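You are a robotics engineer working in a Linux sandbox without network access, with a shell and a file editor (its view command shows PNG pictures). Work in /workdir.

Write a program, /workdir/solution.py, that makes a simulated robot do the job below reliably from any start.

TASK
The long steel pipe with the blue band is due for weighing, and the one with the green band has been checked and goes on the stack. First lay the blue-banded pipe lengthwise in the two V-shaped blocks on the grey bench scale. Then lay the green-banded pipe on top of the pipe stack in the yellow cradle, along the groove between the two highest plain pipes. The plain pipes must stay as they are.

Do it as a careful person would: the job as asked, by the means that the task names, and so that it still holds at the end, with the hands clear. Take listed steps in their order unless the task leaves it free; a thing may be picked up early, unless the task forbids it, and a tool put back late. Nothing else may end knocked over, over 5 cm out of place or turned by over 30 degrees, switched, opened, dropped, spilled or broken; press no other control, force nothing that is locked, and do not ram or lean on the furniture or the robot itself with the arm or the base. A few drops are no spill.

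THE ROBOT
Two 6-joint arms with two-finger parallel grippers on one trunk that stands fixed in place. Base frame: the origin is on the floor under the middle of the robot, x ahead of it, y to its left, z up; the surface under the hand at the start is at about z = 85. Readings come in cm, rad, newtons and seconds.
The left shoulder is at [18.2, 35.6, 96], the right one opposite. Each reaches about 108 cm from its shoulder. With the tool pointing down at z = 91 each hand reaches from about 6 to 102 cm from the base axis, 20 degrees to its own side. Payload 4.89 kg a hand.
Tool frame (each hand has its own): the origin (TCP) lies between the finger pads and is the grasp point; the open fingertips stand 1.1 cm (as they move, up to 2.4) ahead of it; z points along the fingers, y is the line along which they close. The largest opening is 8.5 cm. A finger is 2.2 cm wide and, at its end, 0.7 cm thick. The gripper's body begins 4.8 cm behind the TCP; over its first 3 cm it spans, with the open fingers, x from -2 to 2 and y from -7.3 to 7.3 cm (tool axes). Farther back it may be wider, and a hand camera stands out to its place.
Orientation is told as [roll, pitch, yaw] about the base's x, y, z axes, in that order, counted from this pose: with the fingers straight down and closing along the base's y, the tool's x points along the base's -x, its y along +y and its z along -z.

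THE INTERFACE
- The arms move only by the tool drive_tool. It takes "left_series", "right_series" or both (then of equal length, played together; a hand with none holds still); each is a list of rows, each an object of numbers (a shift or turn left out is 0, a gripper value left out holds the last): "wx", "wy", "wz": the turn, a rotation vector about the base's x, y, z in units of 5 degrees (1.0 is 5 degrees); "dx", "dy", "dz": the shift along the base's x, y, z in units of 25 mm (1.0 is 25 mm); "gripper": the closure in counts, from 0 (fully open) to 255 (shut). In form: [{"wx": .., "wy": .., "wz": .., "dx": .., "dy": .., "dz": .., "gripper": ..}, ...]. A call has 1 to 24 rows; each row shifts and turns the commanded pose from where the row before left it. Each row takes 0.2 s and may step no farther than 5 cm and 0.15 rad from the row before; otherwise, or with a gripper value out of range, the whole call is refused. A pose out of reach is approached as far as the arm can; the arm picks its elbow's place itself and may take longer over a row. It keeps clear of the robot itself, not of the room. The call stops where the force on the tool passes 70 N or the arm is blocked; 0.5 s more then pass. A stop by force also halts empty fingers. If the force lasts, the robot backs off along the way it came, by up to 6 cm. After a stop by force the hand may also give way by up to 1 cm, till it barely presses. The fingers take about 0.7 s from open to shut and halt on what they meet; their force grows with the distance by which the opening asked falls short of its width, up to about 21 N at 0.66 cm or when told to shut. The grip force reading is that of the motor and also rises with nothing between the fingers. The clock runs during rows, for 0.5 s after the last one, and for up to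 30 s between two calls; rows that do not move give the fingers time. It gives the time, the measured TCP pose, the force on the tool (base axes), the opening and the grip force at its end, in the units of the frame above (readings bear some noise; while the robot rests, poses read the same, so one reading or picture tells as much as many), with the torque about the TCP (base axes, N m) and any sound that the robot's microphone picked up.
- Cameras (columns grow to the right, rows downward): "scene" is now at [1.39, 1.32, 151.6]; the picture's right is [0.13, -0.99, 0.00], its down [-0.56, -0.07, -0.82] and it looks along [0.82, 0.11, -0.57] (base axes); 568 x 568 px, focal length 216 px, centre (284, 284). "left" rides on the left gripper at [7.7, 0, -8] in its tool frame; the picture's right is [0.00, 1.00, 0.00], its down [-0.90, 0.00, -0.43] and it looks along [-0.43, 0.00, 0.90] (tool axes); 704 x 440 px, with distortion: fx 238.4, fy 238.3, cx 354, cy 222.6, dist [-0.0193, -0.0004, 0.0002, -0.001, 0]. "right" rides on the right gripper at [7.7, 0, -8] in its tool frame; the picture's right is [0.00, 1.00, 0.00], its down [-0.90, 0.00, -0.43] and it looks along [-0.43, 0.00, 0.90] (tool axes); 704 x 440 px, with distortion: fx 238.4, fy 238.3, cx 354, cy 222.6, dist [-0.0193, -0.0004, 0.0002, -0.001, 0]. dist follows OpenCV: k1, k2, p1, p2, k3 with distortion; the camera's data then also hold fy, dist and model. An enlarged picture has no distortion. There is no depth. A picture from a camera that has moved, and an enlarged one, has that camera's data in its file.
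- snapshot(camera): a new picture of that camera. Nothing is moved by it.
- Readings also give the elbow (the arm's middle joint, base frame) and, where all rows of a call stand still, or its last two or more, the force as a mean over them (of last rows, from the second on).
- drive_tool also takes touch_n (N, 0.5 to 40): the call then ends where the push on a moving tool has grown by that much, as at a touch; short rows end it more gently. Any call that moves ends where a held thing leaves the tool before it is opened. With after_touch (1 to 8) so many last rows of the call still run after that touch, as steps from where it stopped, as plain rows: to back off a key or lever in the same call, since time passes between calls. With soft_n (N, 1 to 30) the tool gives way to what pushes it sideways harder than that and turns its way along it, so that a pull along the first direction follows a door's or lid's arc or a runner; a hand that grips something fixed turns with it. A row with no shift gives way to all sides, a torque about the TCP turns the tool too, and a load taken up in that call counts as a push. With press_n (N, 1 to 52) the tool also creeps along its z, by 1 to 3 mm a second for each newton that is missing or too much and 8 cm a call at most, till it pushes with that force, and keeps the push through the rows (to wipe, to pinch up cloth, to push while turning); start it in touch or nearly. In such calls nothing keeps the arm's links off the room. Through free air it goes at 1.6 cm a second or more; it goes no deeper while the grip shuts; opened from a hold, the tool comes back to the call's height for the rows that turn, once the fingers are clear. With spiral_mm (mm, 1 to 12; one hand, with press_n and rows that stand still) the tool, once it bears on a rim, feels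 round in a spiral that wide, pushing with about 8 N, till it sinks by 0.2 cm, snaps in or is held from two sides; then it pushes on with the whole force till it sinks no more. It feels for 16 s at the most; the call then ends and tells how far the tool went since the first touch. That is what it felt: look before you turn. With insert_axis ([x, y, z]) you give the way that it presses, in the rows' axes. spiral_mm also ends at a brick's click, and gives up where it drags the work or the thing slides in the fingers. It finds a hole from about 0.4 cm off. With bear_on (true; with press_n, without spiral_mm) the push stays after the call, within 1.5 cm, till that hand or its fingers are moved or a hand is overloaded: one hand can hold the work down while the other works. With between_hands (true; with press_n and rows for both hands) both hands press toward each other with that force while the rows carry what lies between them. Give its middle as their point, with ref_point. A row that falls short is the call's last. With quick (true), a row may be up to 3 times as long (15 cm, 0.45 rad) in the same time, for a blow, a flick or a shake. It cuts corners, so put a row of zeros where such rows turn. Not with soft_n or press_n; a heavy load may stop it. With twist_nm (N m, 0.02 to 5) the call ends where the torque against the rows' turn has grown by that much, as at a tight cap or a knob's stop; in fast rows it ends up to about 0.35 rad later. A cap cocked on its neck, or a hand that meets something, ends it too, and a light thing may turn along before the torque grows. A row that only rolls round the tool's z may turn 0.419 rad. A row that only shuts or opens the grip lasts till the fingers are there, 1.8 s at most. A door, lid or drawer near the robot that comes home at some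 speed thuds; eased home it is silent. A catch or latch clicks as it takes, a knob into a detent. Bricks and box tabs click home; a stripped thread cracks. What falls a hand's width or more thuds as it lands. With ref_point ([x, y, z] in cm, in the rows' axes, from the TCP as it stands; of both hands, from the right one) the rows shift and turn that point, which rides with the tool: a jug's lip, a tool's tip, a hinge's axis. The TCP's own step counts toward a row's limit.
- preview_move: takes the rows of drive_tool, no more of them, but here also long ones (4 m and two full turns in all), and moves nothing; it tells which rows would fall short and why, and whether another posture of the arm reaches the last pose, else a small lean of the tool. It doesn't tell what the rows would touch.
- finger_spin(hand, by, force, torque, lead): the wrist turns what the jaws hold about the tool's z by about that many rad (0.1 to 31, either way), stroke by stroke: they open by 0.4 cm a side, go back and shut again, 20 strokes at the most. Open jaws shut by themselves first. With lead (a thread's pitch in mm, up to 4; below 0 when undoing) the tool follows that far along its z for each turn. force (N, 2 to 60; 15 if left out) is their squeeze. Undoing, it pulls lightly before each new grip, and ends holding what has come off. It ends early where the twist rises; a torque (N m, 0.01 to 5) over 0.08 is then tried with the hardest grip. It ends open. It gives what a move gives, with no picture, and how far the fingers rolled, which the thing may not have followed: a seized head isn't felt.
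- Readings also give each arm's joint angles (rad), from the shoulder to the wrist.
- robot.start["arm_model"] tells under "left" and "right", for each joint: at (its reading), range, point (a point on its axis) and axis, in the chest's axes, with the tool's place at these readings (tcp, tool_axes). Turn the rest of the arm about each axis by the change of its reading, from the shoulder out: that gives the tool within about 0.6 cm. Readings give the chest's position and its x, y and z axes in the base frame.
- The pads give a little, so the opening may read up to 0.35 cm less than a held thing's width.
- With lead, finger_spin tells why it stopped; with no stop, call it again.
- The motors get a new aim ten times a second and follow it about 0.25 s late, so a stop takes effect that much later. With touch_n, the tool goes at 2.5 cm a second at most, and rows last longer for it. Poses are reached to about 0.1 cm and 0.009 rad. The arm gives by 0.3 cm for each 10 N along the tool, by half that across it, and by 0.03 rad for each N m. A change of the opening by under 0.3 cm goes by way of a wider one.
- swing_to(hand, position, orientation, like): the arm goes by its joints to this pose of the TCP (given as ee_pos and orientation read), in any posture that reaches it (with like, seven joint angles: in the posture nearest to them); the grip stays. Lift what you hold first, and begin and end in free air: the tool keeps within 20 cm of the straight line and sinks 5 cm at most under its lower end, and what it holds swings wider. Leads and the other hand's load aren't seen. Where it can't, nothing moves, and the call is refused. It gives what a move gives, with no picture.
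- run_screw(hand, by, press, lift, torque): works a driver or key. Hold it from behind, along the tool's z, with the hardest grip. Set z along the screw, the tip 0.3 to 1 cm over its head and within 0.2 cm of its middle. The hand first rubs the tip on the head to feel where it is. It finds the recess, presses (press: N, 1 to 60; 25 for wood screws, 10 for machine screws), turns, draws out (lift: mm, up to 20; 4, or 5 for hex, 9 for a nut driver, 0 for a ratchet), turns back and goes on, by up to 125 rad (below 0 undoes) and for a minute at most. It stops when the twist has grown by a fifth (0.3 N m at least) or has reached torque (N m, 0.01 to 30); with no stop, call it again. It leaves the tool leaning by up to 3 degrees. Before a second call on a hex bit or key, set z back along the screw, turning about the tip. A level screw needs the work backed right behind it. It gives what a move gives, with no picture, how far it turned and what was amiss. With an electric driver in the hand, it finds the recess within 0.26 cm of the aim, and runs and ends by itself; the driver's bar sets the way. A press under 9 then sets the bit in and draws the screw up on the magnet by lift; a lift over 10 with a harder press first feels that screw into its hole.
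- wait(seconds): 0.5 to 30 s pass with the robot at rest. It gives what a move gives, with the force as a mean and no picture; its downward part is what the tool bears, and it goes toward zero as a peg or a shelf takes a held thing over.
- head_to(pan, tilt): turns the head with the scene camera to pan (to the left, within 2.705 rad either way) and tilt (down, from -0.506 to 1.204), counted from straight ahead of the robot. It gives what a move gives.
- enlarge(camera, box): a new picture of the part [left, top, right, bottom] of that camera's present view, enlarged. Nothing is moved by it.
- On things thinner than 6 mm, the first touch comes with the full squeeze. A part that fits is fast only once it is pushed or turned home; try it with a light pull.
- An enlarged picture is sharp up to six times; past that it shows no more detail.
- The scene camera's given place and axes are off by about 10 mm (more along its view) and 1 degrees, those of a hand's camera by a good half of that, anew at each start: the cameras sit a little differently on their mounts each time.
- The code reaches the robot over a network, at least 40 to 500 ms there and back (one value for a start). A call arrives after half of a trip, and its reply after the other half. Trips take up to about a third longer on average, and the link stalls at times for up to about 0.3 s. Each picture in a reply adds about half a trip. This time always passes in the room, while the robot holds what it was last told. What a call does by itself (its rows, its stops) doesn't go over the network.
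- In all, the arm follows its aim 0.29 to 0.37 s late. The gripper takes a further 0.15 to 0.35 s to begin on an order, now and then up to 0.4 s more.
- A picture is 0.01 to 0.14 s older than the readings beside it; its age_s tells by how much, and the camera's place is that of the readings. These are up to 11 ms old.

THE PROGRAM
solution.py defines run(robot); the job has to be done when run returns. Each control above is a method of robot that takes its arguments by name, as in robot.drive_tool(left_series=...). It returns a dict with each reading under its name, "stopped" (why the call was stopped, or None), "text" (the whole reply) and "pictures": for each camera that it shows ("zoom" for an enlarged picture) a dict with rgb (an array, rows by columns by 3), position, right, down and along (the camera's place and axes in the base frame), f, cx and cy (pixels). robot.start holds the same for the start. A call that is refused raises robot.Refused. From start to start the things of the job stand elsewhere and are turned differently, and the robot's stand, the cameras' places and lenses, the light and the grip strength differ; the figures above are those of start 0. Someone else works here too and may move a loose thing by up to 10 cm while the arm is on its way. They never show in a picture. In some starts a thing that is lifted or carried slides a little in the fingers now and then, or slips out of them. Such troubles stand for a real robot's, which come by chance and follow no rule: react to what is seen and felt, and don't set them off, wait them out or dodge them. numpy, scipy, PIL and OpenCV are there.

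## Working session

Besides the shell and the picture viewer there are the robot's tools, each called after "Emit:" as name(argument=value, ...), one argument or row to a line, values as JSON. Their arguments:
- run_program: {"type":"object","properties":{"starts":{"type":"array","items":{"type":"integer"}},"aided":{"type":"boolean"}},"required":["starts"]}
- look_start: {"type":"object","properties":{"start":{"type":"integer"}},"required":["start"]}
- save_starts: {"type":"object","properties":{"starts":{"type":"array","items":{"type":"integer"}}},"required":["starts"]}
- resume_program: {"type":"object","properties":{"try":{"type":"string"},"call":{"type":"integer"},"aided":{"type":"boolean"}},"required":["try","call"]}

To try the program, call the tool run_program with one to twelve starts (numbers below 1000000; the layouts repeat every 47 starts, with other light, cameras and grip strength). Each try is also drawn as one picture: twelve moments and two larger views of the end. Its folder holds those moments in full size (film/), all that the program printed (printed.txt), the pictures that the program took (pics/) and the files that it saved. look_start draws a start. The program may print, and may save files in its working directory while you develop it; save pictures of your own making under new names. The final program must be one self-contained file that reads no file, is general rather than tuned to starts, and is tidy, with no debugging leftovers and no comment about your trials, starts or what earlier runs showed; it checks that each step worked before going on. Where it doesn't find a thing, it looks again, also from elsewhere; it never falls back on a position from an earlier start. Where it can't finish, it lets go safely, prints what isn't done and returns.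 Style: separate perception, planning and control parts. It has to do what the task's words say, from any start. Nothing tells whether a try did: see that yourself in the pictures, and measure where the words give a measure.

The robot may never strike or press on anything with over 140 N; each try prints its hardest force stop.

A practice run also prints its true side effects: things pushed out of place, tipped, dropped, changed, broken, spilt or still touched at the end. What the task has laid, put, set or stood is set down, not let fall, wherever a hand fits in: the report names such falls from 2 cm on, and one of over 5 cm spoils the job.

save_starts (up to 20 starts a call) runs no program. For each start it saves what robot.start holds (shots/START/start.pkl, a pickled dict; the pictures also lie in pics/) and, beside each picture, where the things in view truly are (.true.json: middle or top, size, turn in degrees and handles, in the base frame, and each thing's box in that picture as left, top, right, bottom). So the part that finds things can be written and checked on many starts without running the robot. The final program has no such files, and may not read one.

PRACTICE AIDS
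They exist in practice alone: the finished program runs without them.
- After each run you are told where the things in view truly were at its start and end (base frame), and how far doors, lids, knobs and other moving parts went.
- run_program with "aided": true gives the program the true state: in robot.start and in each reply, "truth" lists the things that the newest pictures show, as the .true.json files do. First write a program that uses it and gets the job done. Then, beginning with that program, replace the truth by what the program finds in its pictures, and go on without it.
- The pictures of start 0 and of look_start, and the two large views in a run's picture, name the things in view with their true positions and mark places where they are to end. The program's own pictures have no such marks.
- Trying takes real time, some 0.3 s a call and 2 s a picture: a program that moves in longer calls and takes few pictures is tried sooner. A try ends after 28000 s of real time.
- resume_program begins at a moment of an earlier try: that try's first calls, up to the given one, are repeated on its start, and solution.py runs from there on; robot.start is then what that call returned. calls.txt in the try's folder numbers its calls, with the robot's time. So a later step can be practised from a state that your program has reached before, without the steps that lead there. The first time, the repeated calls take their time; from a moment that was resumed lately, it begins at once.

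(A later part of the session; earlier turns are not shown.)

Emit:
run_program(
  starts=[555,563,564,565,566,567,568,569,570,571,572,573],
)

```text
start 555: the program ran to its end; ended at 541 s after 219 calls; force stops 0; side effects: none; picture: runs/035_start555/film.png
truly, at the start (base frame, cm): blue-marked steel pipe middle [75.8, 50.0, 110.9], turned -90.0 degrees; scale cradle top [87.5, -40.5, 92.3], turned -90.0 degrees; green-marked steel pipe middle [77.9, -20.0, 94.4], turned 90.0 degrees; pipe stack top top [76.0, 50.0, 107.1], turned -90.0 degrees
truly, at the end (base frame, cm): blue-marked steel pipe middle [86.8, -40.5, 96.2], turned 90.0 degrees; scale cradle top [87.5, -40.5, 92.3], turned -90.0 degrees; green-marked steel pipe middle [75.8, 50.0, 110.9], turned -90.0 degrees
truly, parts that move: gauge anvil slides from 0 (shut) to 62 (open) mm: -0 at the start, -0 to -0 on the way, -0 at the end; tare key slides from 0 (shut) to 4 (open) mm: -0 at the start, -0 to -0 on the way, -0 at the end; scale power key slides from 0 (shut) to 4 (open) mm: -0 at the start, -0 to -0 on the way, -0 at the end; gauge power key slides from 0 (shut) to 4 (open) mm: -0 at the start, -0 to -0 on the way, -0 at the end; deburrer hood turns from 0 (shut) to 100 (open) degrees: -0 at the start, -0 to -0 on the way, -0 at the end; left bench drawer slides from 0 (shut) to 340 (open) mm: 0 at the start, 0 to 0 on the way, 0 at the end; degreaser spray trigger turns from 0 (shut) to 20 (open) degrees: -0 at the start, -0 to -0 on the way, -0 at the end; wire wheel turns from 0 (shut) to 360 (open) degrees: 0 at the start, 0 to 0 on the way, 0 at the end
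Done: the blue pipe lies in the scale's V-blocks and the green one on the stack.

start 563: the program ran to its end; ended at 595 s after 237 calls; force stops 0; side effects: none; picture: runs/035_start563/film.png
truly, at the start (base frame, cm): blue-marked steel pipe middle [80.8, 40.0, 110.9], turned -90.0 degrees; scale cradle top [93.9, -50.6, 92.3], turned -90.0 degrees; green-marked steel pipe middle [82.9, -33.5, 92.9], turned 39.0 degrees; pipe stack top top [81.0, 40.0, 107.1], turned -90.0 degrees
truly, at the end (base frame, cm): blue-marked steel pipe middle [91.9, -50.6, 96.2], turned 90.0 degrees; green-marked steel pipe middle [80.9, 40.0, 110.9], turned -90.0 degrees
truly, parts that move: gauge anvil slides from 0 (shut) to 62 (open) mm: -0 at the start, -0 to -0 on the way, -0 at the end; gauge power key slides from 0 (shut) to 4 (open) mm: -0 at the start, -0 to -0 on the way, -0 at the end; tare key slides from 0 (shut) to 4 (open) mm: -0 at the start, -0 to -0 on the way, -0 at the end; scale power key slides from 0 (shut) to 4 (open) mm: -0 at the start, -0 to -0 on the way, -0 at the end; left bench drawer slides from 0 (shut) to 340 (open) mm: 0 at the start, 0 to 0 on the way, 0 at the end; deburrer hood turns from 0 (shut) to 100 (open) degrees: -0 at the start, -0 to -0 on the way, -0 at the end; degreaser spray trigger turns from 0 (shut) to 20 (open) degrees: -0 at the start, -0 to -0 on the way, -0 at the end; wire wheel turns from 0 (shut) to 360 (open) degrees: 0 at the start, 0 to 0 on the way, 0 at the end
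Done: the blue pipe lies in the scale's V-blocks and the green one on the stack.

start 564: the program ran to its end; ended at 545 s after 197 calls; force stops 0; side effects: none; picture: runs/035_start564/film.png
truly, at the start (base frame, cm): blue-marked steel pipe middle [75.8, 50.0, 110.9], turned -90.0 degrees; scale cradle top [74.0, -37.2, 92.3], turned -90.0 degrees; green-marked steel pipe middle [79.8, -20.0, 94.4], turned -90.0 degrees; pipe stack top top [76.0, 50.0, 107.1], turned -90.0 degrees; gauge anvil middle [52.0, -20.0, 93.0], slid to -0.0 (shut 0.0, open 6.2)
truly, at the end (base frame, cm): blue-marked steel pipe middle [73.5, -37.2, 96.2], turned 90.0 degrees; scale cradle top [74.0, -37.2, 92.3], turned -90.0 degrees; green-marked steel pipe middle [75.6, 50.0, 110.9], turned 90.0 degrees; scale power key middle [59.5, -53.7, 89.6], slid to -0.0 (shut 0.0, open 0.4); tare key middle [59.5, -49.7, 89.6], slid to -0.0 (shut 0.0, open 0.4); steel pipe middle [76.2, 53.8, 104.4], turned -90.0 degrees
truly, parts that move: gauge anvil slides from 0 (shut) to 62 (open) mm: -0 at the start, -0 to -0 on the way, -0 at the end; tare key slides from 0 (shut) to 4 (open) mm: -0 at the start, -0 to -0 on the way, -0 at the end; scale power key slides from 0 (shut) to 4 (open) mm: -0 at the start, -0 to -0 on the way, -0 at the end; gauge power key slides from 0 (shut) to 4 (open) mm: -0 at the start, -0 to -0 on the way, -0 at the end; deburrer hood turns from 0 (shut) to 100 (open) degrees: -0 at the start, -0 to -0 on the way, -0 at the end; left bench drawer slides from 0 (shut) to 340 (open) mm: 0 at the start, 0 to 0 on the way, 0 at the end; degreaser spray trigger turns from 0 (shut) to 20 (open) degrees: -0 at the start, -0 to -0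 on the way, -0 at the end; wire wheel turns from 0 (shut) to 360 (open) degrees: 0 at the start, 0 to 0 on the way, 0 at the end
Done: the blue pipe lies in the scale's V-blocks and the green one on the stack.

start 565: the program ran to its end; ended at 560 s after 228 calls; force stops 0; side effects: none; picture: runs/035_start565/film.png
truly, at the start (base frame, cm): blue-marked steel pipe middle [80.8, 45.0, 110.9], turned -90.0 degrees; scale cradle top [88.5, -45.5, 92.3], turned -90.0 degrees; green-marked steel pipe middle [84.8, -25.0, 94.4], turned -90.0 degrees; gauge anvil middle [57.0, -25.0, 93.0], slid to -0.0 (shut 0.0, open 6.2)
truly, at the end (base frame, cm): blue-marked steel pipe middle [89.0, -45.5, 96.2], turned 90.0 degrees; scale cradle top [88.5, -45.5, 92.3], turned -90.0 degrees; green-marked steel pipe middle [81.0, 45.0, 111.0], turned 90.0 degrees
truly, parts that move: gauge anvil slides from 0 (shut) to 62 (open) mm: -0 at the start, -0 to -0 on the way, -0 at the end; tare key slides from 0 (shut) to 4 (open) mm: -0 at the start, -0 to -0 on the way, -0 at the end; scale power key slides from 0 (shut) to 4 (open) mm: -0 at the start, -0 to -0 on the way, -0 at the end; gauge power key slides from 0 (shut) to 4 (open) mm: -0 at the start, -0 to -0 on the way, -0 at the end; left bench drawer slides from 0 (shut) to 340 (open) mm: 0 at the start, 0 to 0 on the way, 0 at the end; deburrer hood turns from 0 (shut) to 100 (open) degrees: -0 at the start, -0 to -0 on the way, -0 at the end; degreaser spray trigger turns from 0 (shut) to 20 (open) degrees: -0 at the start, -0 to -0 on the way, -0 at the end; wire wheel turns from 0 (shut) to 360 (open) degrees: 0 at the start, 0 to 0 on the way, 0 at the end
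Looking again: the pipe slipped out of a hand.
Done: the blue pipe lies in the scale's V-blocks and the green one on the stack.

start 566: the program ran to its end; ended at 528 s after 223 calls; force stops 0; side effects: none; picture: runs/035_start566/film.png
truly, at the start (base frame, cm): blue-marked steel pipe middle [75.8, 45.0, 110.9], turned -90.0 degrees; scale cradle top [80.4, -45.5, 92.3], turned -90.0 degrees; green-marked steel pipe middle [78.8, -25.0, 94.4], turned 90.0 degrees; pipe stack top top [76.0, 45.0, 107.1], turned -90.0 degrees; gauge anvil middle [52.0, -25.0, 93.0], slid to -0.0 (shut 0.0, open 6.2)
truly, at the end (base frame, cm): blue-marked steel pipe middle [80.7, -45.5, 96.2], turned 90.0 degrees; scale cradle top [80.4, -45.5, 92.3], turned -90.0 degrees; green-marked steel pipe middle [75.9, 45.0, 111.0], turned -90.0 degrees
truly, parts that move: gauge anvil slides from 0 (shut) to 62 (open) mm: -0 at the start, -0 to -0 on the way, -0 at the end; tare key slides from 0 (shut) to 4 (open) mm: -0 at the start, -0 to -0 on the way, -0 at the end; gauge power key slides from 0 (shut) to 4 (open) mm: -0 at the start, -0 to -0 on the way, -0 at the end; scale power key slides from 0 (shut) to 4 (open) mm: -0 at the start, -0 to -0 on the way, -0 at the end; left bench drawer slides from 0 (shut) to 340 (open) mm: 0 at the start, 0 to 0 on the way, 0 at the end; deburrer hood turns from 0 (shut) to 100 (open) degrees: -0 at the start, -0 to -0 on the way, -0 at the end; wire wheel turns from 0 (shut) to 360 (open) degrees: 0 at the start, 0 to 0 on the way, 0 at the end; degreaser spray trigger turns from 0 (shut) to 20 (open) degrees: -0 at the start, -0 to -0 on the way, -0 at the end
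Done: the blue pipe lies in the scale's V-blocks and the green one on the stack.

start 567: the program ran to its end; ended at 490 s after 198 calls; force stops 0; side effects: none; picture: runs/035_start567/film.png
truly, at the start (base frame, cm): blue-marked steel pipe middle [75.8, 45.0, 110.9], turned -90.0 degrees; scale cradle top [61.7, -45.5, 92.3], turned -90.0 degrees; green-marked steel pipe middle [79.8, -25.0, 94.4], turned -90.0 degrees; pipe stack top top [76.0, 45.0, 107.1], turned -90.0 degrees; gauge anvil middle [52.0, -25.0, 93.0], slid to -0.0 (shut 0.0, open 6.2)
truly, at the end (base frame, cm): blue-marked steel pipe middle [61.8, -45.5, 96.2], turned 90.0 degrees; scale cradle top [61.7, -45.5, 92.3], turned -90.0 degrees; green-marked steel pipe middle [75.8, 45.0, 111.0], turned 90.0 degrees; scale power key middle [47.2, -62.0, 89.6], slid to -0.0 (shut 0.0, open 0.4); tare key middle [47.2, -58.0, 89.6], slid to -0.0 (shut 0.0, open 0.4)
truly, parts that move: gauge anvil slides from 0 (shut) to 62 (open) mm: -0 at the start, -0 to -0 on the way, -0 at the end; tare key slides from 0 (shut) to 4 (open) mm: -0 at the start, -0 to -0 on the way, -0 at the end; scale power key slides from 0 (shut) to 4 (open) mm: -0 at the start, -0 to -0 on the way, -0 at the end; gauge power key slides from 0 (shut) to 4 (open) mm: -0 at the start, -0 to -0 on the way, -0 at the end; degreaser spray trigger turns from 0 (shut) to 20 (open) degrees: -0 at the start, -0 to -0 on the way, -0 at the end; left bench drawer slides from 0 (shut) to 340 (open) mm: 0 at the start, 0 to 0 on the way, 0 at the end; deburrer hood turns from 0 (shut) to 100 (open) degrees: -0 at the start, -0 to -0 on the way, -0 at the end; deburrer switch turns from -9 (shut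) to 9 (open) degrees: -9 at the start, -9 to -9 on the way, -9 at the end
Done: the blue pipe lies in the scale's V-blocks and the green one on the stack.

start 568: the program ran to its end; ended at 581 s after 233 calls; force stops 0; side effects: none; picture: runs/035_start568/film.png
truly, at the start (base frame, cm): blue-marked steel pipe middle [75.8, 40.0, 110.9], turned -90.0 degrees; scale cradle top [74.0, -57.7, 92.3], turned -90.0 degrees; green-marked steel pipe middle [73.6, -26.6, 90.3], turned 169.0 degrees; pipe stack top top [76.0, 40.0, 107.1], turned -90.0 degrees; gauge anvil middle [52.0, -30.0, 93.0], slid to -0.0 (shut 0.0, open 6.2)
truly, at the end (base frame, cm): blue-marked steel pipe middle [74.0, -57.7, 96.2], turned 90.0 degrees; scale cradle top [74.0, -57.7, 92.3], turned -90.0 degrees; green-marked steel pipe middle [75.9, 40.0, 111.0], turned 90.0 degrees; tare key middle [59.5, -70.2, 89.6], slid to -0.0 (shut 0.0, open 0.4); scale power key middle [59.5, -74.2, 89.6], slid to -0.0 (shut 0.0, open 0.4)
truly, parts that move: gauge anvil slides from 0 (shut) to 62 (open) mm: -0 at the start, -0 to -0 on the way, -0 at the end; tare key slides from 0 (shut) to 4 (open) mm: -0 at the start, -0 to -0 on the way, -0 at the end; scale power key slides from 0 (shut) to 4 (open) mm: -0 at the start, -0 to -0 on the way, -0 at the end; gauge power key slides from 0 (shut) to 4 (open) mm: -0 at the start, -0 to -0 on the way, -0 at the end; degreaser spray trigger turns from 0 (shut) to 20 (open) degrees: -0 at the start, -0 to -0 on the way, -0 at the end; left bench drawer slides from 0 (shut) to 340 (open) mm: 0 at the start, 0 to 0 on the way, 0 at the end; deburrer hood turns from 0 (shut) to 100 (open) degrees: -0 at the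 start, -0 to -0 on the way, -0 at the end; deburrer switch turns from -9 (shut) to 9 (open) degrees: -9 at the start, -9 to -9 on the way, -9 at the end
Done: the blue pipe lies in the scale's V-blocks and the green one on the stack.

start 569: the program ran to its end; ended at 627 s after 244 calls; force stops 0; side effects: none; picture: runs/035_start569/film.png
truly, at the start (base frame, cm): blue-marked steel pipe middle [80.8, 45.0, 110.9], turned -90.0 degrees; scale cradle top [89.4, -45.5, 92.3], turned -90.0 degrees; green-marked steel pipe middle [80.6, -25.0, 94.4], turned -90.0 degrees; gauge anvil middle [57.0, -25.0, 93.0], slid to -0.0 (shut 0.0, open 6.2)
truly, at the end (base frame, cm): blue-marked steel pipe middle [89.5, -45.5, 96.2], turned 90.0 degrees; scale cradle top [89.4, -45.5, 92.3], turned -90.0 degrees; green-marked steel pipe middle [80.9, 45.0, 111.0], turned 90.0 degrees
truly, parts that move: gauge anvil slides from 0 (shut) to 62 (open) mm: -0 at the start, -0 to -0 on the way, -0 at the end; tare key slides from 0 (shut) to 4 (open) mm: -0 at the start, -0 to -0 on the way, -0 at the end; scale power key slides from 0 (shut) to 4 (open) mm: -0 at the start, -0 to -0 on the way, -0 at the end; gauge power key slides from 0 (shut) to 4 (open) mm: -0 at the start, -0 to -0 on the way, -0 at the end; left bench drawer slides from 0 (shut) to 340 (open) mm: 0 at the start, 0 to 0 on the way, 0 at the end; deburrer hood turns from 0 (shut) to 100 (open) degrees: -0 at the start, -0 to -0 on the way, -0 at the end; degreaser spray trigger turns from 0 (shut) to 20 (open) degrees: -0 at the start, -0 to -0 on the way, -0 at the end; wire wheel turns from 0 (shut) to 360 (open) degrees: 0 at the start, 0 to 0 on the way, 0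 at the end
Done: the blue pipe lies in the scale's V-blocks and the green one on the stack.

start 570: the program ran to its end; ended at 627 s after 239 calls; force stops 1, the hardest at 70 N; side effects: none; picture: runs/035_start570/film.png
truly, at the start (base frame, cm): blue-marked steel pipe middle [75.8, 40.0, 110.9], turned -90.0 degrees; green-marked steel pipe middle [79.8, -30.0, 94.4], turned -90.0 degrees; gauge anvil middle [52.0, -30.0, 93.0], slid to -0.0 (shut 0.0, open 6.2)
truly, at the end (base frame, cm): blue-marked steel pipe middle [86.9, -50.5, 96.2], turned 90.0 degrees; scale cradle top [89.1, -50.5, 92.3], turned -90.0 degrees; green-marked steel pipe middle [76.1, 40.0, 110.9], turned 90.0 degrees
truly, parts that move: gauge anvil slides from 0 (shut) to 62 (open) mm: -0 at the start, -0 to -0 on the way, -0 at the end; gauge power key slides from 0 (shut) to 4 (open) mm: -0 at the start, -0 to -0 on the way, -0 at the end; tare key slides from 0 (shut) to 4 (open) mm: -0 at the start, -0 to -0 on the way, -0 at the end; scale power key slides from 0 (shut) to 4 (open) mm: -0 at the start, -0 to -0 on the way, -0 at the end; degreaser spray trigger turns from 0 (shut) to 20 (open) degrees: -0 at the start, -0 to -0 on the way, -0 at the end; left bench drawer slides from 0 (shut) to 340 (open) mm: 0 at the start, 0 to 0 on the way, 0 at the end; deburrer hood turns from 0 (shut) to 100 (open) degrees: -0 at the start, -0 to -0 on the way, -0 at the end; wire wheel turns from 0 (shut) to 360 (open) degrees: 0 at the start, 0 to 0 on the way, 0 at the end
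Done: the blue pipe lies in the scale's V-blocks and the green one on the stack.

start 571: the program ran to its end; ended at 493 s after 208 calls; force stops 0; side effects: none; picture: runs/035_start571/film.png
truly, at the start (base frame, cm): blue-marked steel pipe middle [80.8, 45.0, 110.9], turned -90.0 degrees; scale cradle top [64.5, -45.5, 92.3], turned -90.0 degrees; green-marked steel pipe middle [83.7, -25.0, 94.4], turned -90.0 degrees; gauge anvil middle [57.0, -25.0, 93.0], slid to -0.0 (shut 0.0, open 6.2)
truly, at the end (base frame, cm): blue-marked steel pipe middle [64.7, -45.5, 96.2], turned 90.0 degrees; scale cradle top [64.5, -45.5, 92.3], turned -90.0 degrees; green-marked steel pipe middle [80.9, 45.0, 111.0], turned 90.0 degrees; scale power key middle [50.0, -62.0, 89.6], slid to -0.0 (shut 0.0, open 0.4); tare key middle [50.0, -58.0, 89.6], slid to -0.0 (shut 0.0, open 0.4)
truly, parts that move: gauge anvil slides from 0 (shut) to 62 (open) mm: -0 at the start, -0 to -0 on the way, -0 at the end; tare key slides from 0 (shut) to 4 (open) mm: -0 at the start, -0 to -0 on the way, -0 at the end; scale power key slides from 0 (shut) to 4 (open) mm: -0 at the start, -0 to -0 on the way, -0 at the end; gauge power key slides from 0 (shut) to 4 (open) mm: -0 at the start, -0 to -0 on the way, -0 at the end; left bench drawer slides from 0 (shut) to 340 (open) mm: 0 at the start, 0 to 0 on the way, 0 at the end; deburrer hood turns from 0 (shut) to 100 (open) degrees: -0 at the start, -0 to -0 on the way, -0 at the end; right bench drawer slides from 0 (shut) to 340 (open) mm: 0 at the start, 0 to 0 on the way, 0 at the end; deburrer switch turns from -9 (shut) to 9 (open) degrees: -9 at the start, -9 to -9 on the way, -9 at the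 end
Done: the blue pipe lies in the scale's V-blocks and the green one on the stack.

start 572: the program ran to its end; ended at 523 s after 221 calls; force stops 0; side effects: none; picture: runs/035_start572/film.png
truly, at the start (base frame, cm): blue-marked steel pipe middle [75.8, 45.0, 110.9], turned -90.0 degrees; scale cradle top [83.1, -45.5, 92.3], turned -90.0 degrees; green-marked steel pipe middle [75.6, -25.0, 94.4], turned 90.0 degrees; pipe stack top top [76.0, 45.0, 107.1], turned -90.0 degrees; gauge anvil middle [52.0, -25.0, 93.0], slid to -0.0 (shut 0.0, open 6.2)
truly, at the end (base frame, cm): blue-marked steel pipe middle [83.2, -45.5, 96.2], turned 90.0 degrees; green-marked steel pipe middle [76.0, 45.0, 111.0], turned -90.0 degrees
truly, parts that move: gauge anvil slides from 0 (shut) to 62 (open) mm: -0 at the start, -0 to -0 on the way, -0 at the end; tare key slides from 0 (shut) to 4 (open) mm: -0 at the start, -0 to -0 on the way, -0 at the end; gauge power key slides from 0 (shut) to 4 (open) mm: -0 at the start, -0 to -0 on the way, -0 at the end; scale power key slides from 0 (shut) to 4 (open) mm: -0 at the start, -0 to -0 on the way, -0 at the end; degreaser spray trigger turns from 0 (shut) to 20 (open) degrees: -0 at the start, -0 to -0 on the way, -0 at the end; left bench drawer slides from 0 (shut) to 340 (open) mm: 0 at the start, 0 to 0 on the way, 0 at the end; deburrer hood turns from 0 (shut) to 100 (open) degrees: -0 at the start, -0 to -0 on the way, -0 at the end; wire wheel turns from 0 (shut) to 360 (open) degrees: 0 at the start, 0 to 0 on the way, 0 at the end
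Done: the blue pipe lies in the scale's V-blocks and the green one on the stack.

start 573: the program ran to its end; ended at 549 s after 221 calls; force stops 2, the hardest at 70 N; side effects: none; picture: runs/035_start573/film.png
truly, at the start (base frame, cm): blue-marked steel pipe middle [75.8, 40.0, 110.9], turned -90.0 degrees; scale cradle top [90.8, -50.6, 92.3], turned -90.0 degrees; green-marked steel pipe middle [79.8, -33.8, 92.6], turned -105.0 degrees; pipe stack top top [76.0, 40.0, 107.1], turned -90.0 degrees
truly, at the end (base frame, cm): blue-marked steel pipe middle [86.8, -50.6, 96.2], turned 90.0 degrees; scale cradle top [90.8, -50.6, 92.3], turned -90.0 degrees; green-marked steel pipe middle [76.2, 40.0, 110.9], turned 90.0 degrees
truly, parts that move: gauge anvil slides from 0 (shut) to 62 (open) mm: -0 at the start, -0 to -0 on the way, -0 at the end; gauge power key slides from 0 (shut) to 4 (open) mm: -0 at the start, -0 to -0 on the way, -0 at the end; tare key slides from 0 (shut) to 4 (open) mm: -0 at the start, -0 to -0 on the way, -0 at the end; scale power key slides from 0 (shut) to 4 (open) mm: -0 at the start, -0 to -0 on the way, -0 at the end; degreaser spray trigger turns from 0 (shut) to 20 (open) degrees: -0 at the start, -0 to -0 on the way, -0 at the end; left bench drawer slides from 0 (shut) to 340 (open) mm: 0 at the start, 0 to 0 on the way, 0 at the end; deburrer hood turns from 0 (shut) to 100 (open) degrees: -0 at the start, -0 to -0 on the way, -0 at the end; wire wheel turns from 0 (shut) to 360 (open) degrees: 0 at the start, 0 to 0 on the way, 0 at the end
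Looking again: the pipe slipped out of a hand.
Done: the blue pipe lies in the scale's V-blocks and the green one on the stack.
```

View /workdir/runs/035_start573/film.png

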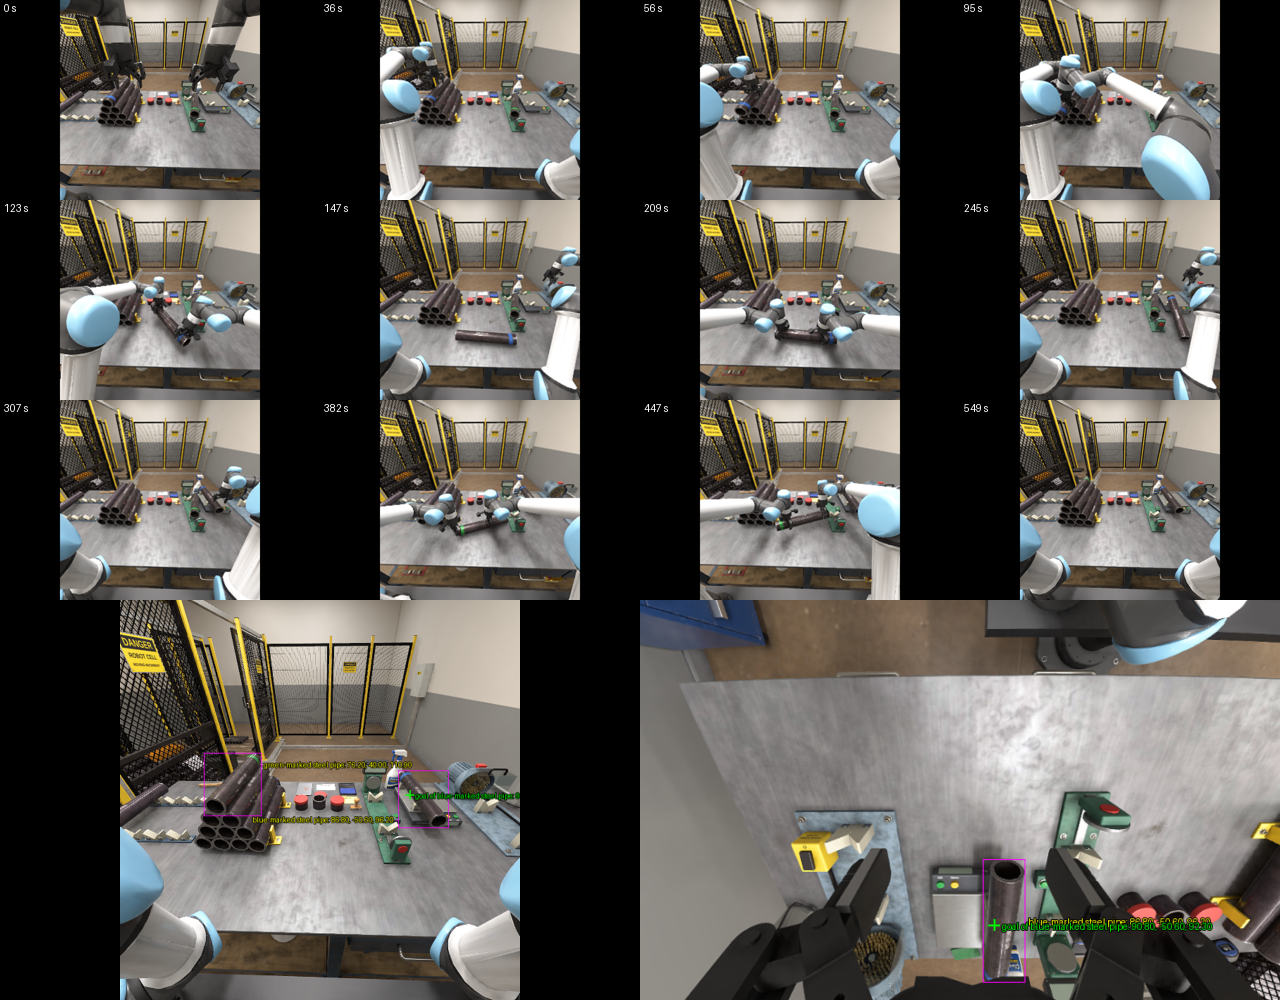

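Emit:
run_program(
  starts=[574,575,576,577,578,579,580,581,582,583,584,585],
)

```text
start 574: the program ran to its end; ended at 573 s after 230 calls; force stops 0; side effects: none; picture: runs/036_start574/film.png
truly, at the start (base frame, cm): blue-marked steel pipe middle [75.8, 40.0, 110.9], turned -90.0 degrees; scale cradle top [81.3, -50.5, 92.3], turned -90.0 degrees; green-marked steel pipe middle [58.7, -24.8, 93.5], turned 56.0 degrees; pipe stack top top [76.0, 40.0, 107.1], turned -90.0 degrees
truly, at the end (base frame, cm): blue-marked steel pipe middle [81.4, -50.5, 96.2], turned 90.0 degrees; green-marked steel pipe middle [76.0, 40.0, 110.9], turned -90.0 degrees
truly, parts that move: gauge anvil slides from 0 (shut) to 62 (open) mm: -0 at the start, -0 to -0 on the way, -0 at the end; gauge power key slides from 0 (shut) to 4 (open) mm: -0 at the start, -0 to -0 on the way, -0 at the end; tare key slides from 0 (shut) to 4 (open) mm: -0 at the start, -0 to -0 on the way, -0 at the end; scale power key slides from 0 (shut) to 4 (open) mm: -0 at the start, -0 to -0 on the way, -0 at the end; degreaser spray trigger turns from 0 (shut) to 20 (open) degrees: -0 at the start, -0 to -0 on the way, -0 at the end; left bench drawer slides from 0 (shut) to 340 (open) mm: 0 at the start, 0 to 0 on the way, 0 at the end; deburrer hood turns from 0 (shut) to 100 (open) degrees: -0 at the start, -0 to -0 on the way, -0 at the end; wire wheel turns from 0 (shut) to 360 (open) degrees: 0 at the start, 0 to 0 on the way, 0 at the end
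Done: the blue pipe lies in the scale's V-blocks and the green one on the stack.

start 575: the program ran to its end; ended at 513 s after 202 calls; force stops 0; side effects: none; picture: runs/036_start575/film.png
truly, at the start (base frame, cm): blue-marked steel pipe middle [75.8, 45.0, 110.9], turned -90.0 degrees; scale cradle top [63.9, -45.5, 92.3], turned -90.0 degrees; green-marked steel pipe middle [79.8, -25.0, 94.4], turned -90.0 degrees; pipe stack top top [76.0, 45.0, 107.1], turned -90.0 degrees
truly, at the end (base frame, cm): blue-marked steel pipe middle [63.5, -45.5, 96.2], turned 90.0 degrees; scale cradle top [63.9, -45.5, 92.3], turned -90.0 degrees; green-marked steel pipe middle [76.1, 45.0, 110.9], turned 90.0 degrees; scale power key middle [49.4, -62.0, 89.6], slid to -0.0 (shut 0.0, open 0.4); tare key middle [49.4, -58.0, 89.6], slid to -0.0 (shut 0.0, open 0.4)
truly, parts that move: gauge anvil slides from 0 (shut) to 62 (open) mm: -0 at the start, -0 to -0 on the way, -0 at the end; tare key slides from 0 (shut) to 4 (open) mm: -0 at the start, -0 to -0 on the way, -0 at the end; scale power key slides from 0 (shut) to 4 (open) mm: -0 at the start, -0 to -0 on the way, -0 at the end; gauge power key slides from 0 (shut) to 4 (open) mm: -0 at the start, -0 to -0 on the way, -0 at the end; degreaser spray trigger turns from 0 (shut) to 20 (open) degrees: -0 at the start, -0 to -0 on the way, -0 at the end; left bench drawer slides from 0 (shut) to 340 (open) mm: 0 at the start, 0 to 0 on the way, 0 at the end; deburrer hood turns from 0 (shut) to 100 (open) degrees: -0 at the start, -0 to -0 on the way, -0 at the end; deburrer switch turns from -9 (shut) to 9 (open) degrees: -9 at the start, -9 to -9 on the way, -9 at the end
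Done: the blue pipe lies in the scale's V-blocks and the green one on the stack.

start 576: the program ran to its end; ended at 513 s after 205 calls; force stops 0; side effects: none; picture: runs/036_start576/film.png
truly, at the start (base frame, cm): blue-marked steel pipe middle [75.8, 40.0, 110.9], turned -90.0 degrees; scale cradle top [62.3, -50.5, 92.3], turned -90.0 degrees; green-marked steel pipe middle [79.8, -30.0, 94.4], turned -90.0 degrees; pipe stack top top [76.0, 40.0, 107.1], turned -90.0 degrees
truly, at the end (base frame, cm): blue-marked steel pipe middle [61.8, -50.5, 96.2], turned 90.0 degrees; green-marked steel pipe middle [76.1, 40.0, 110.9], turned 90.0 degrees; tare key middle [47.8, -63.0, 89.6], slid to -0.0 (shut 0.0, open 0.4); scale power key middle [47.8, -67.0, 89.6], slid to -0.0 (shut 0.0, open 0.4)
truly, parts that move: gauge anvil slides from 0 (shut) to 62 (open) mm: -0 at the start, -0 to -0 on the way, -0 at the end; tare key slides from 0 (shut) to 4 (open) mm: -0 at the start, -0 to -0 on the way, -0 at the end; gauge power key slides from 0 (shut) to 4 (open) mm: -0 at the start, -0 to -0 on the way, -0 at the end; scale power key slides from 0 (shut) to 4 (open) mm: -0 at the start, -0 to -0 on the way, -0 at the end; degreaser spray trigger turns from 0 (shut) to 20 (open) degrees: -0 at the start, -0 to -0 on the way, -0 at the end; left bench drawer slides from 0 (shut) to 340 (open) mm: 0 at the start, 0 to 0 on the way, 0 at the end; deburrer hood turns from 0 (shut) to 100 (open) degrees: -0 at the start, -0 to -0 on the way, -0 at the end; deburrer switch turns from -9 (shut) to 9 (open) degrees: -9 at the start, -9 to -9 on the way, -9 at the end
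Done: the blue pipe lies in the scale's V-blocks and the green one on the stack.

start 577: the program ran to its end; ended at 609 s after 248 calls; force stops 0; side effects: none; picture: runs/036_start577/film.png
truly, at the start (base frame, cm): blue-marked steel pipe middle [80.8, 45.0, 110.9], turned -90.0 degrees; scale cradle top [79.0, -52.5, 92.3], turned -90.0 degrees; green-marked steel pipe middle [79.3, -23.9, 90.4], turned -20.0 degrees; pipe stack top top [81.0, 45.0, 107.1], turned -90.0 degrees; gauge anvil middle [57.0, -25.0, 93.0], slid to -0.0 (shut 0.0, open 6.2)
truly, at the end (base frame, cm): blue-marked steel pipe middle [79.0, -52.5, 96.2], turned 90.0 degrees; scale cradle top [79.0, -52.5, 92.3], turned -90.0 degrees; green-marked steel pipe middle [81.1, 45.0, 110.9], turned -90.0 degrees
truly, parts that move: gauge anvil slides from 0 (shut) to 62 (open) mm: -0 at the start, -0 to -0 on the way, -0 at the end; tare key slides from 0 (shut) to 4 (open) mm: -0 at the start, -0 to -0 on the way, -0 at the end; scale power key slides from 0 (shut) to 4 (open) mm: -0 at the start, -0 to -0 on the way, -0 at the end; gauge power key slides from 0 (shut) to 4 (open) mm: -0 at the start, -0 to -0 on the way, -0 at the end; degreaser spray trigger turns from 0 (shut) to 20 (open) degrees: -0 at the start, -0 to -0 on the way, -0 at the end; left bench drawer slides from 0 (shut) to 340 (open) mm: 0 at the start, 0 to 0 on the way, 0 at the end; deburrer hood turns from 0 (shut) to 100 (open) degrees: -0 at the start, -0 to -0 on the way, -0 at the end; deburrer switch turns from -9 (shut) to 9 (open) degrees: -9 at the start, -9 to -9 on the way, -9 at the end
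Done: the blue pipe lies in the scale's V-blocks and the green one on the stack.

start 578: the program ran to its end; ended at 539 s after 198 calls; force stops 0; side effects: none; picture: runs/036_start578/film.png
truly, at the start (base frame, cm): blue-marked steel pipe middle [75.8, 40.0, 110.9], turned -90.0 degrees; scale cradle top [63.7, -50.9, 92.3], turned -90.0 degrees; green-marked steel pipe middle [79.4, -34.5, 92.6], turned 116.0 degrees; pipe stack top top [76.0, 40.0, 107.1], turned -90.0 degrees; gauge anvil middle [52.0, -30.0, 93.0], slid to -0.0 (shut 0.0, open 6.2)
truly, at the end (base frame, cm): blue-marked steel pipe middle [63.3, -50.9, 96.2], turned 90.0 degrees; scale cradle top [63.7, -50.9, 92.3], turned -90.0 degrees; green-marked steel pipe middle [76.1, 40.0, 111.0], turned -90.0 degrees; tare key middle [49.2, -63.5, 89.6], slid to -0.0 (shut 0.0, open 0.4); scale power key middle [49.3, -67.5, 89.6], slid to -0.0 (shut 0.0, open 0.4)
truly, parts that move: gauge anvil slides from 0 (shut) to 62 (open) mm: -0 at the start, -0 to -0 on the way, -0 at the end; tare key slides from 0 (shut) to 4 (open) mm: -0 at the start, -0 to -0 on the way, -0 at the end; scale power key slides from 0 (shut) to 4 (open) mm: -0 at the start, -0 to -0 on the way, -0 at the end; gauge power key slides from 0 (shut) to 4 (open) mm: 3.3 at the start, -0 to 3.3 on the way, -0 at the end; degreaser spray trigger turns from 0 (shut) to 20 (open) degrees: -0 at the start, -0 to -0 on the way, -0 at the end; left bench drawer slides from 0 (shut) to 340 (open) mm: 0 at the start, 0 to 0 on the way, 0 at the end; deburrer hood turns from 0 (shut) to 100 (open) degrees: -0 at the start, -0 to -0 on the way, -0 at the end; deburrer switch turns from -9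 (shut) to 9 (open) degrees: -9 at the start, -9 to -9 on the way, -9 at the end
Done: the blue pipe lies in the scale's V-blocks and the green one on the stack.

start 579: the program ran to its end; ended at 583 s after 236 calls; force stops 1, the hardest at 70 N; side effects: none; picture: runs/036_start579/film.png
truly, at the start (base frame, cm): blue-marked steel pipe middle [75.8, 45.0, 110.9], turned -90.0 degrees; scale cradle top [87.4, -45.5, 92.3], turned -90.0 degrees; green-marked steel pipe middle [79.8, -25.0, 94.4], turned -90.0 degrees; gauge anvil middle [52.0, -25.0, 93.0], slid to -0.0 (shut 0.0, open 6.2)
truly, at the end (base frame, cm): blue-marked steel pipe middle [86.6, -45.5, 96.2], turned 90.0 degrees; green-marked steel pipe middle [75.9, 45.0, 111.0], turned 90.0 degrees
truly, parts that move: gauge anvil slides from 0 (shut) to 62 (open) mm: -0 at the start, -0 to -0 on the way, -0 at the end; tare key slides from 0 (shut) to 4 (open) mm: -0 at the start, -0 to -0 on the way, -0 at the end; scale power key slides from 0 (shut) to 4 (open) mm: -0 at the start, -0 to -0 on the way, -0 at the end; gauge power key slides from 0 (shut) to 4 (open) mm: -0 at the start, -0 to -0 on the way, -0 at the end; left bench drawer slides from 0 (shut) to 340 (open) mm: 0 at the start, 0 to 0 on the way, 0 at the end; deburrer hood turns from 0 (shut) to 100 (open) degrees: -0 at the start, -0 to -0 on the way, -0 at the end; degreaser spray trigger turns from 0 (shut) to 20 (open) degrees: -0 at the start, -0 to -0 on the way, -0 at the end; wire wheel turns from 0 (shut) to 360 (open) degrees: 0 at the start, 0 to 0 on the way, 0 at the end
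Done: the blue pipe lies in the scale's V-blocks and the green one on the stack.

start 580: the program ran to its end; ended at 595 s after 233 calls; force stops 0; side effects: none; picture: runs/036_start580/film.png
truly, at the start (base frame, cm): blue-marked steel pipe middle [75.8, 40.0, 110.9], turned -90.0 degrees; scale cradle top [86.2, -50.5, 92.3], turned -90.0 degrees; green-marked steel pipe middle [78.0, -28.1, 95.4], turned 97.0 degrees; pipe stack top top [76.0, 40.0, 107.1], turned -90.0 degrees; gauge anvil middle [52.0, -30.0, 93.0], slid to -0.0 (shut 0.0, open 6.2)
truly, at the end (base frame, cm): blue-marked steel pipe middle [86.3, -50.5, 96.2], turned 90.0 degrees; scale cradle top [86.2, -50.5, 92.3], turned -90.0 degrees; green-marked steel pipe middle [76.0, 40.0, 110.9], turned -90.0 degrees
truly, parts that move: gauge anvil slides from 0 (shut) to 62 (open) mm: -0 at the start, -0 to -0 on the way, -0 at the end; gauge power key slides from 0 (shut) to 4 (open) mm: -0 at the start, -0 to -0 on the way, -0 at the end; tare key slides from 0 (shut) to 4 (open) mm: -0 at the start, -0 to -0 on the way, -0 at the end; scale power key slides from 0 (shut) to 4 (open) mm: -0 at the start, -0 to -0 on the way, -0 at the end; degreaser spray trigger turns from 0 (shut) to 20 (open) degrees: -0 at the start, -0 to -0 on the way, -0 at the end; left bench drawer slides from 0 (shut) to 340 (open) mm: 0 at the start, 0 to 0 on the way, 0 at the end; deburrer hood turns from 0 (shut) to 100 (open) degrees: -0 at the start, -0 to -0 on the way, -0 at the end; wire wheel turns from 0 (shut) to 360 (open) degrees: 0 at the start, 0 to 0 on the way, 0 at the end
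Done: the blue pipe lies in the scale's V-blocks and the green one on the stack.

start 581: the program ran to its end; ended at 591 s after 231 calls; force stops 0; side effects: none; picture: runs/036_start581/film.png
truly, at the start (base frame, cm): blue-marked steel pipe middle [75.8, 40.0, 110.9], turned -90.0 degrees; scale cradle top [82.6, -50.5, 92.3], turned -90.0 degrees; green-marked steel pipe middle [79.8, -30.0, 94.4], turned -90.0 degrees; pipe stack top top [76.0, 40.0, 107.1], turned -90.0 degrees; gauge anvil middle [52.0, -30.0, 93.0], slid to -0.0 (shut 0.0, open 6.2)
truly, at the end (base frame, cm): blue-marked steel pipe middle [83.2, -50.5, 96.2], turned 90.0 degrees; scale cradle top [82.6, -50.5, 92.3], turned -90.0 degrees; green-marked steel pipe middle [76.3, 40.0, 110.9], turned 90.0 degrees
truly, parts that move: gauge anvil slides from 0 (shut) to 62 (open) mm: -0 at the start, -0 to -0 on the way, -0 at the end; gauge power key slides from 0 (shut) to 4 (open) mm: -0 at the start, -0 to -0 on the way, -0 at the end; tare key slides from 0 (shut) to 4 (open) mm: -0 at the start, -0 to -0 on the way, -0 at the end; scale power key slides from 0 (shut) to 4 (open) mm: -0 at the start, -0 to -0 on the way, -0 at the end; degreaser spray trigger turns from 0 (shut) to 20 (open) degrees: -0 at the start, -0 to -0 on the way, -0 at the end; left bench drawer slides from 0 (shut) to 340 (open) mm: 0 at the start, 0 to 0 on the way, 0 at the end; deburrer hood turns from 0 (shut) to 100 (open) degrees: -0 at the start, -0 to -0 on the way, -0 at the end; wire wheel turns from 0 (shut) to 360 (open) degrees: 0 at the start, 0 to 0 on the way, 0 at the end
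Done: the blue pipe lies in the scale's V-blocks and the green one on the stack.

start 582: the program ran to its end; ended at 494 s after 209 calls; force stops 2, the hardest at 70 N; side effects: none; picture: runs/036_start582/film.png
truly, at the start (base frame, cm): blue-marked steel pipe middle [80.8, 45.0, 110.9], turned -90.0 degrees; scale cradle top [62.0, -45.5, 92.3], turned -90.0 degrees; green-marked steel pipe middle [83.9, -25.0, 94.4], turned 90.0 degrees; pipe stack top top [81.0, 45.0, 107.1], turned -90.0 degrees
truly, at the end (base frame, cm): blue-marked steel pipe middle [62.2, -45.5, 96.2], turned 90.0 degrees; green-marked steel pipe middle [81.0, 45.0, 111.0], turned -90.0 degrees; scale power key middle [47.5, -62.0, 89.6], slid to -0.0 (shut 0.0, open 0.4); tare key middle [47.5, -58.0, 89.6], slid to -0.0 (shut 0.0, open 0.4)
truly, parts that move: gauge anvil slides from 0 (shut) to 62 (open) mm: -0 at the start, -0 to -0 on the way, -0 at the end; tare key slides from 0 (shut) to 4 (open) mm: -0 at the start, -0 to -0 on the way, -0 at the end; scale power key slides from 0 (shut) to 4 (open) mm: -0 at the start, -0 to -0 on the way, -0 at the end; gauge power key slides from 0 (shut) to 4 (open) mm: -0 at the start, -0 to -0 on the way, -0 at the end; left bench drawer slides from 0 (shut) to 340 (open) mm: 0 at the start, 0 to 0 on the way, 0 at the end; right bench drawer slides from 0 (shut) to 340 (open) mm: 0 at the start, 0 to 0 on the way, 0 at the end; deburrer hood turns from 0 (shut) to 100 (open) degrees: -0 at the start, -0 to -0 on the way, -0 at the end; deburrer switch turns from -9 (shut) to 9 (open) degrees: -9 at the start, -9 to -9 on the way, -9 at the end
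Done: the blue pipe lies in the scale's V-blocks and the green one on the stack.

start 583: the program ran to its end; ended at 521 s after 222 calls; force stops 0; side effects: none; picture: runs/036_start583/film.png
truly, at the start (base frame, cm): blue-marked steel pipe middle [75.8, 45.0, 110.9], turned -90.0 degrees; scale cradle top [54.4, -45.5, 92.3], turned -90.0 degrees; green-marked steel pipe middle [72.4, -25.3, 90.5], turned 31.0 degrees; pipe stack top top [76.0, 45.0, 107.1], turned -90.0 degrees
truly, at the end (base frame, cm): blue-marked steel pipe middle [54.3, -45.5, 96.2], turned 90.0 degrees; green-marked steel pipe middle [76.2, 45.0, 111.0], turned -90.0 degrees; scale power key middle [39.9, -62.0, 89.6], slid to -0.0 (shut 0.0, open 0.4); tare key middle [39.9, -58.0, 89.6], slid to -0.0 (shut 0.0, open 0.4); bench scale middle [52.4, -52.0, 89.6], turned -90.0 degrees
truly, parts that move: gauge anvil slides from 0 (shut) to 62 (open) mm: -0 at the start, -0 to -0 on the way, -0 at the end; tare key slides from 0 (shut) to 4 (open) mm: -0 at the start, -0 to -0 on the way, -0 at the end; scale power key slides from 0 (shut) to 4 (open) mm: -0 at the start, -0 to -0 on the way, -0 at the end; deburrer hood turns from 0 (shut) to 100 (open) degrees: -0 at the start, -0 to -0 on the way, -0 at the end; gauge power key slides from 0 (shut) to 4 (open) mm: -0 at the start, -0 to -0 on the way, -0 at the end; degreaser spray trigger turns from 0 (shut) to 20 (open) degrees: -0 at the start, -0 to -0 on the way, -0 at the end; left bench drawer slides from 0 (shut) to 340 (open) mm: 0 at the start, 0 to 0 on the way, 0 at the end; right bench drawer slides from 0 (shut) to 340 (open) mm: 0 at the start, 0 to 0 on the way, 0 at the end
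Done: the blue pipe lies in the scale's V-blocks and the green one on the stack.

start 584: the program ran to its end; ended at 586 s after 234 calls; force stops 1, the hardest at 70 N; side effects: none; picture: runs/036_start584/film.png
truly, at the start (base frame, cm): blue-marked steel pipe middle [75.8, 45.0, 110.9], turned -90.0 degrees; scale cradle top [86.8, -45.5, 92.3], turned -90.0 degrees; green-marked steel pipe middle [79.8, -25.0, 94.4], turned -90.0 degrees; pipe stack top top [76.0, 45.0, 107.1], turned -90.0 degrees; gauge anvil middle [52.0, -25.0, 93.0], slid to -0.0 (shut 0.0, open 6.2)
truly, at the end (base frame, cm): blue-marked steel pipe middle [86.6, -45.5, 96.2], turned 90.0 degrees; scale cradle top [86.8, -45.5, 92.3], turned -90.0 degrees; green-marked steel pipe middle [75.9, 45.0, 111.0], turned 90.0 degrees
truly, parts that move: gauge anvil slides from 0 (shut) to 62 (open) mm: -0 at the start, -0 to -0 on the way, -0 at the end; gauge power key slides from 0 (shut) to 4 (open) mm: -0 at the start, -0 to -0 on the way, -0 at the end; tare key slides from 0 (shut) to 4 (open) mm: -0 at the start, -0 to -0 on the way, -0 at the end; scale power key slides from 0 (shut) to 4 (open) mm: -0 at the start, -0 to -0 on the way, -0 at the end; left bench drawer slides from 0 (shut) to 340 (open) mm: 0 at the start, 0 to 0 on the way, 0 at the end; deburrer hood turns from 0 (shut) to 100 (open) degrees: -0 at the start, -0 to -0 on the way, -0 at the end; degreaser spray trigger turns from 0 (shut) to 20 (open) degrees: -0 at the start, -0 to -0 on the way, -0 at the end; wire wheel turns from 0 (shut) to 360 (open) degrees: 0 at the start, 0 to 0 on the way, 0 at the end
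Done: the blue pipe lies in the scale's V-blocks and the green one on the stack.

start 585: the program ran to its end; ended at 482 s after 199 calls; force stops 1, the hardest at 70 N; side effects: none; picture: runs/036_start585/film.png
truly, at the start (base frame, cm): blue-marked steel pipe middle [80.8, 40.0, 110.9], turned -90.0 degrees; scale cradle top [67.4, -50.5, 92.3], turned -90.0 degrees; green-marked steel pipe middle [84.8, -30.0, 94.4], turned -90.0 degrees
truly, at the end (base frame, cm): blue-marked steel pipe middle [66.6, -50.5, 96.2], turned 90.0 degrees; green-marked steel pipe middle [81.0, 40.0, 110.9], turned 90.0 degrees; tare key middle [52.9, -63.0, 89.6], slid to -0.0 (shut 0.0, open 0.4); scale power key middle [52.9, -67.0, 89.6], slid to -0.0 (shut 0.0, open 0.4)
truly, parts that move: gauge anvil slides from 0 (shut) to 62 (open) mm: -0 at the start, -0 to -0 on the way, -0 at the end; tare key slides from 0 (shut) to 4 (open) mm: -0 at the start, -0 to -0 on the way, -0 at the end; scale power key slides from 0 (shut) to 4 (open) mm: -0 at the start, -0 to -0 on the way, -0 at the end; gauge power key slides from 0 (shut) to 4 (open) mm: -0 at the start, -0 to -0 on the way, -0 at the end; left bench drawer slides from 0 (shut) to 340 (open) mm: 0 at the start, 0 to 0 on the way, 0 at the end; deburrer hood turns from 0 (shut) to 100 (open) degrees: -0 at the start, -0 to -0 on the way, -0 at the end; deburrer switch turns from -9 (shut) to 9 (open) degrees: -9 at the start, -9 to -9 on the way, -9 at the end; right bench drawer slides from 0 (shut) to 340 (open) mm: 0 at the start, 0 to 0 on the way, 0 at the end
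Done: the blue pipe lies in the scale's V-blocks and the green one on the stack.
```

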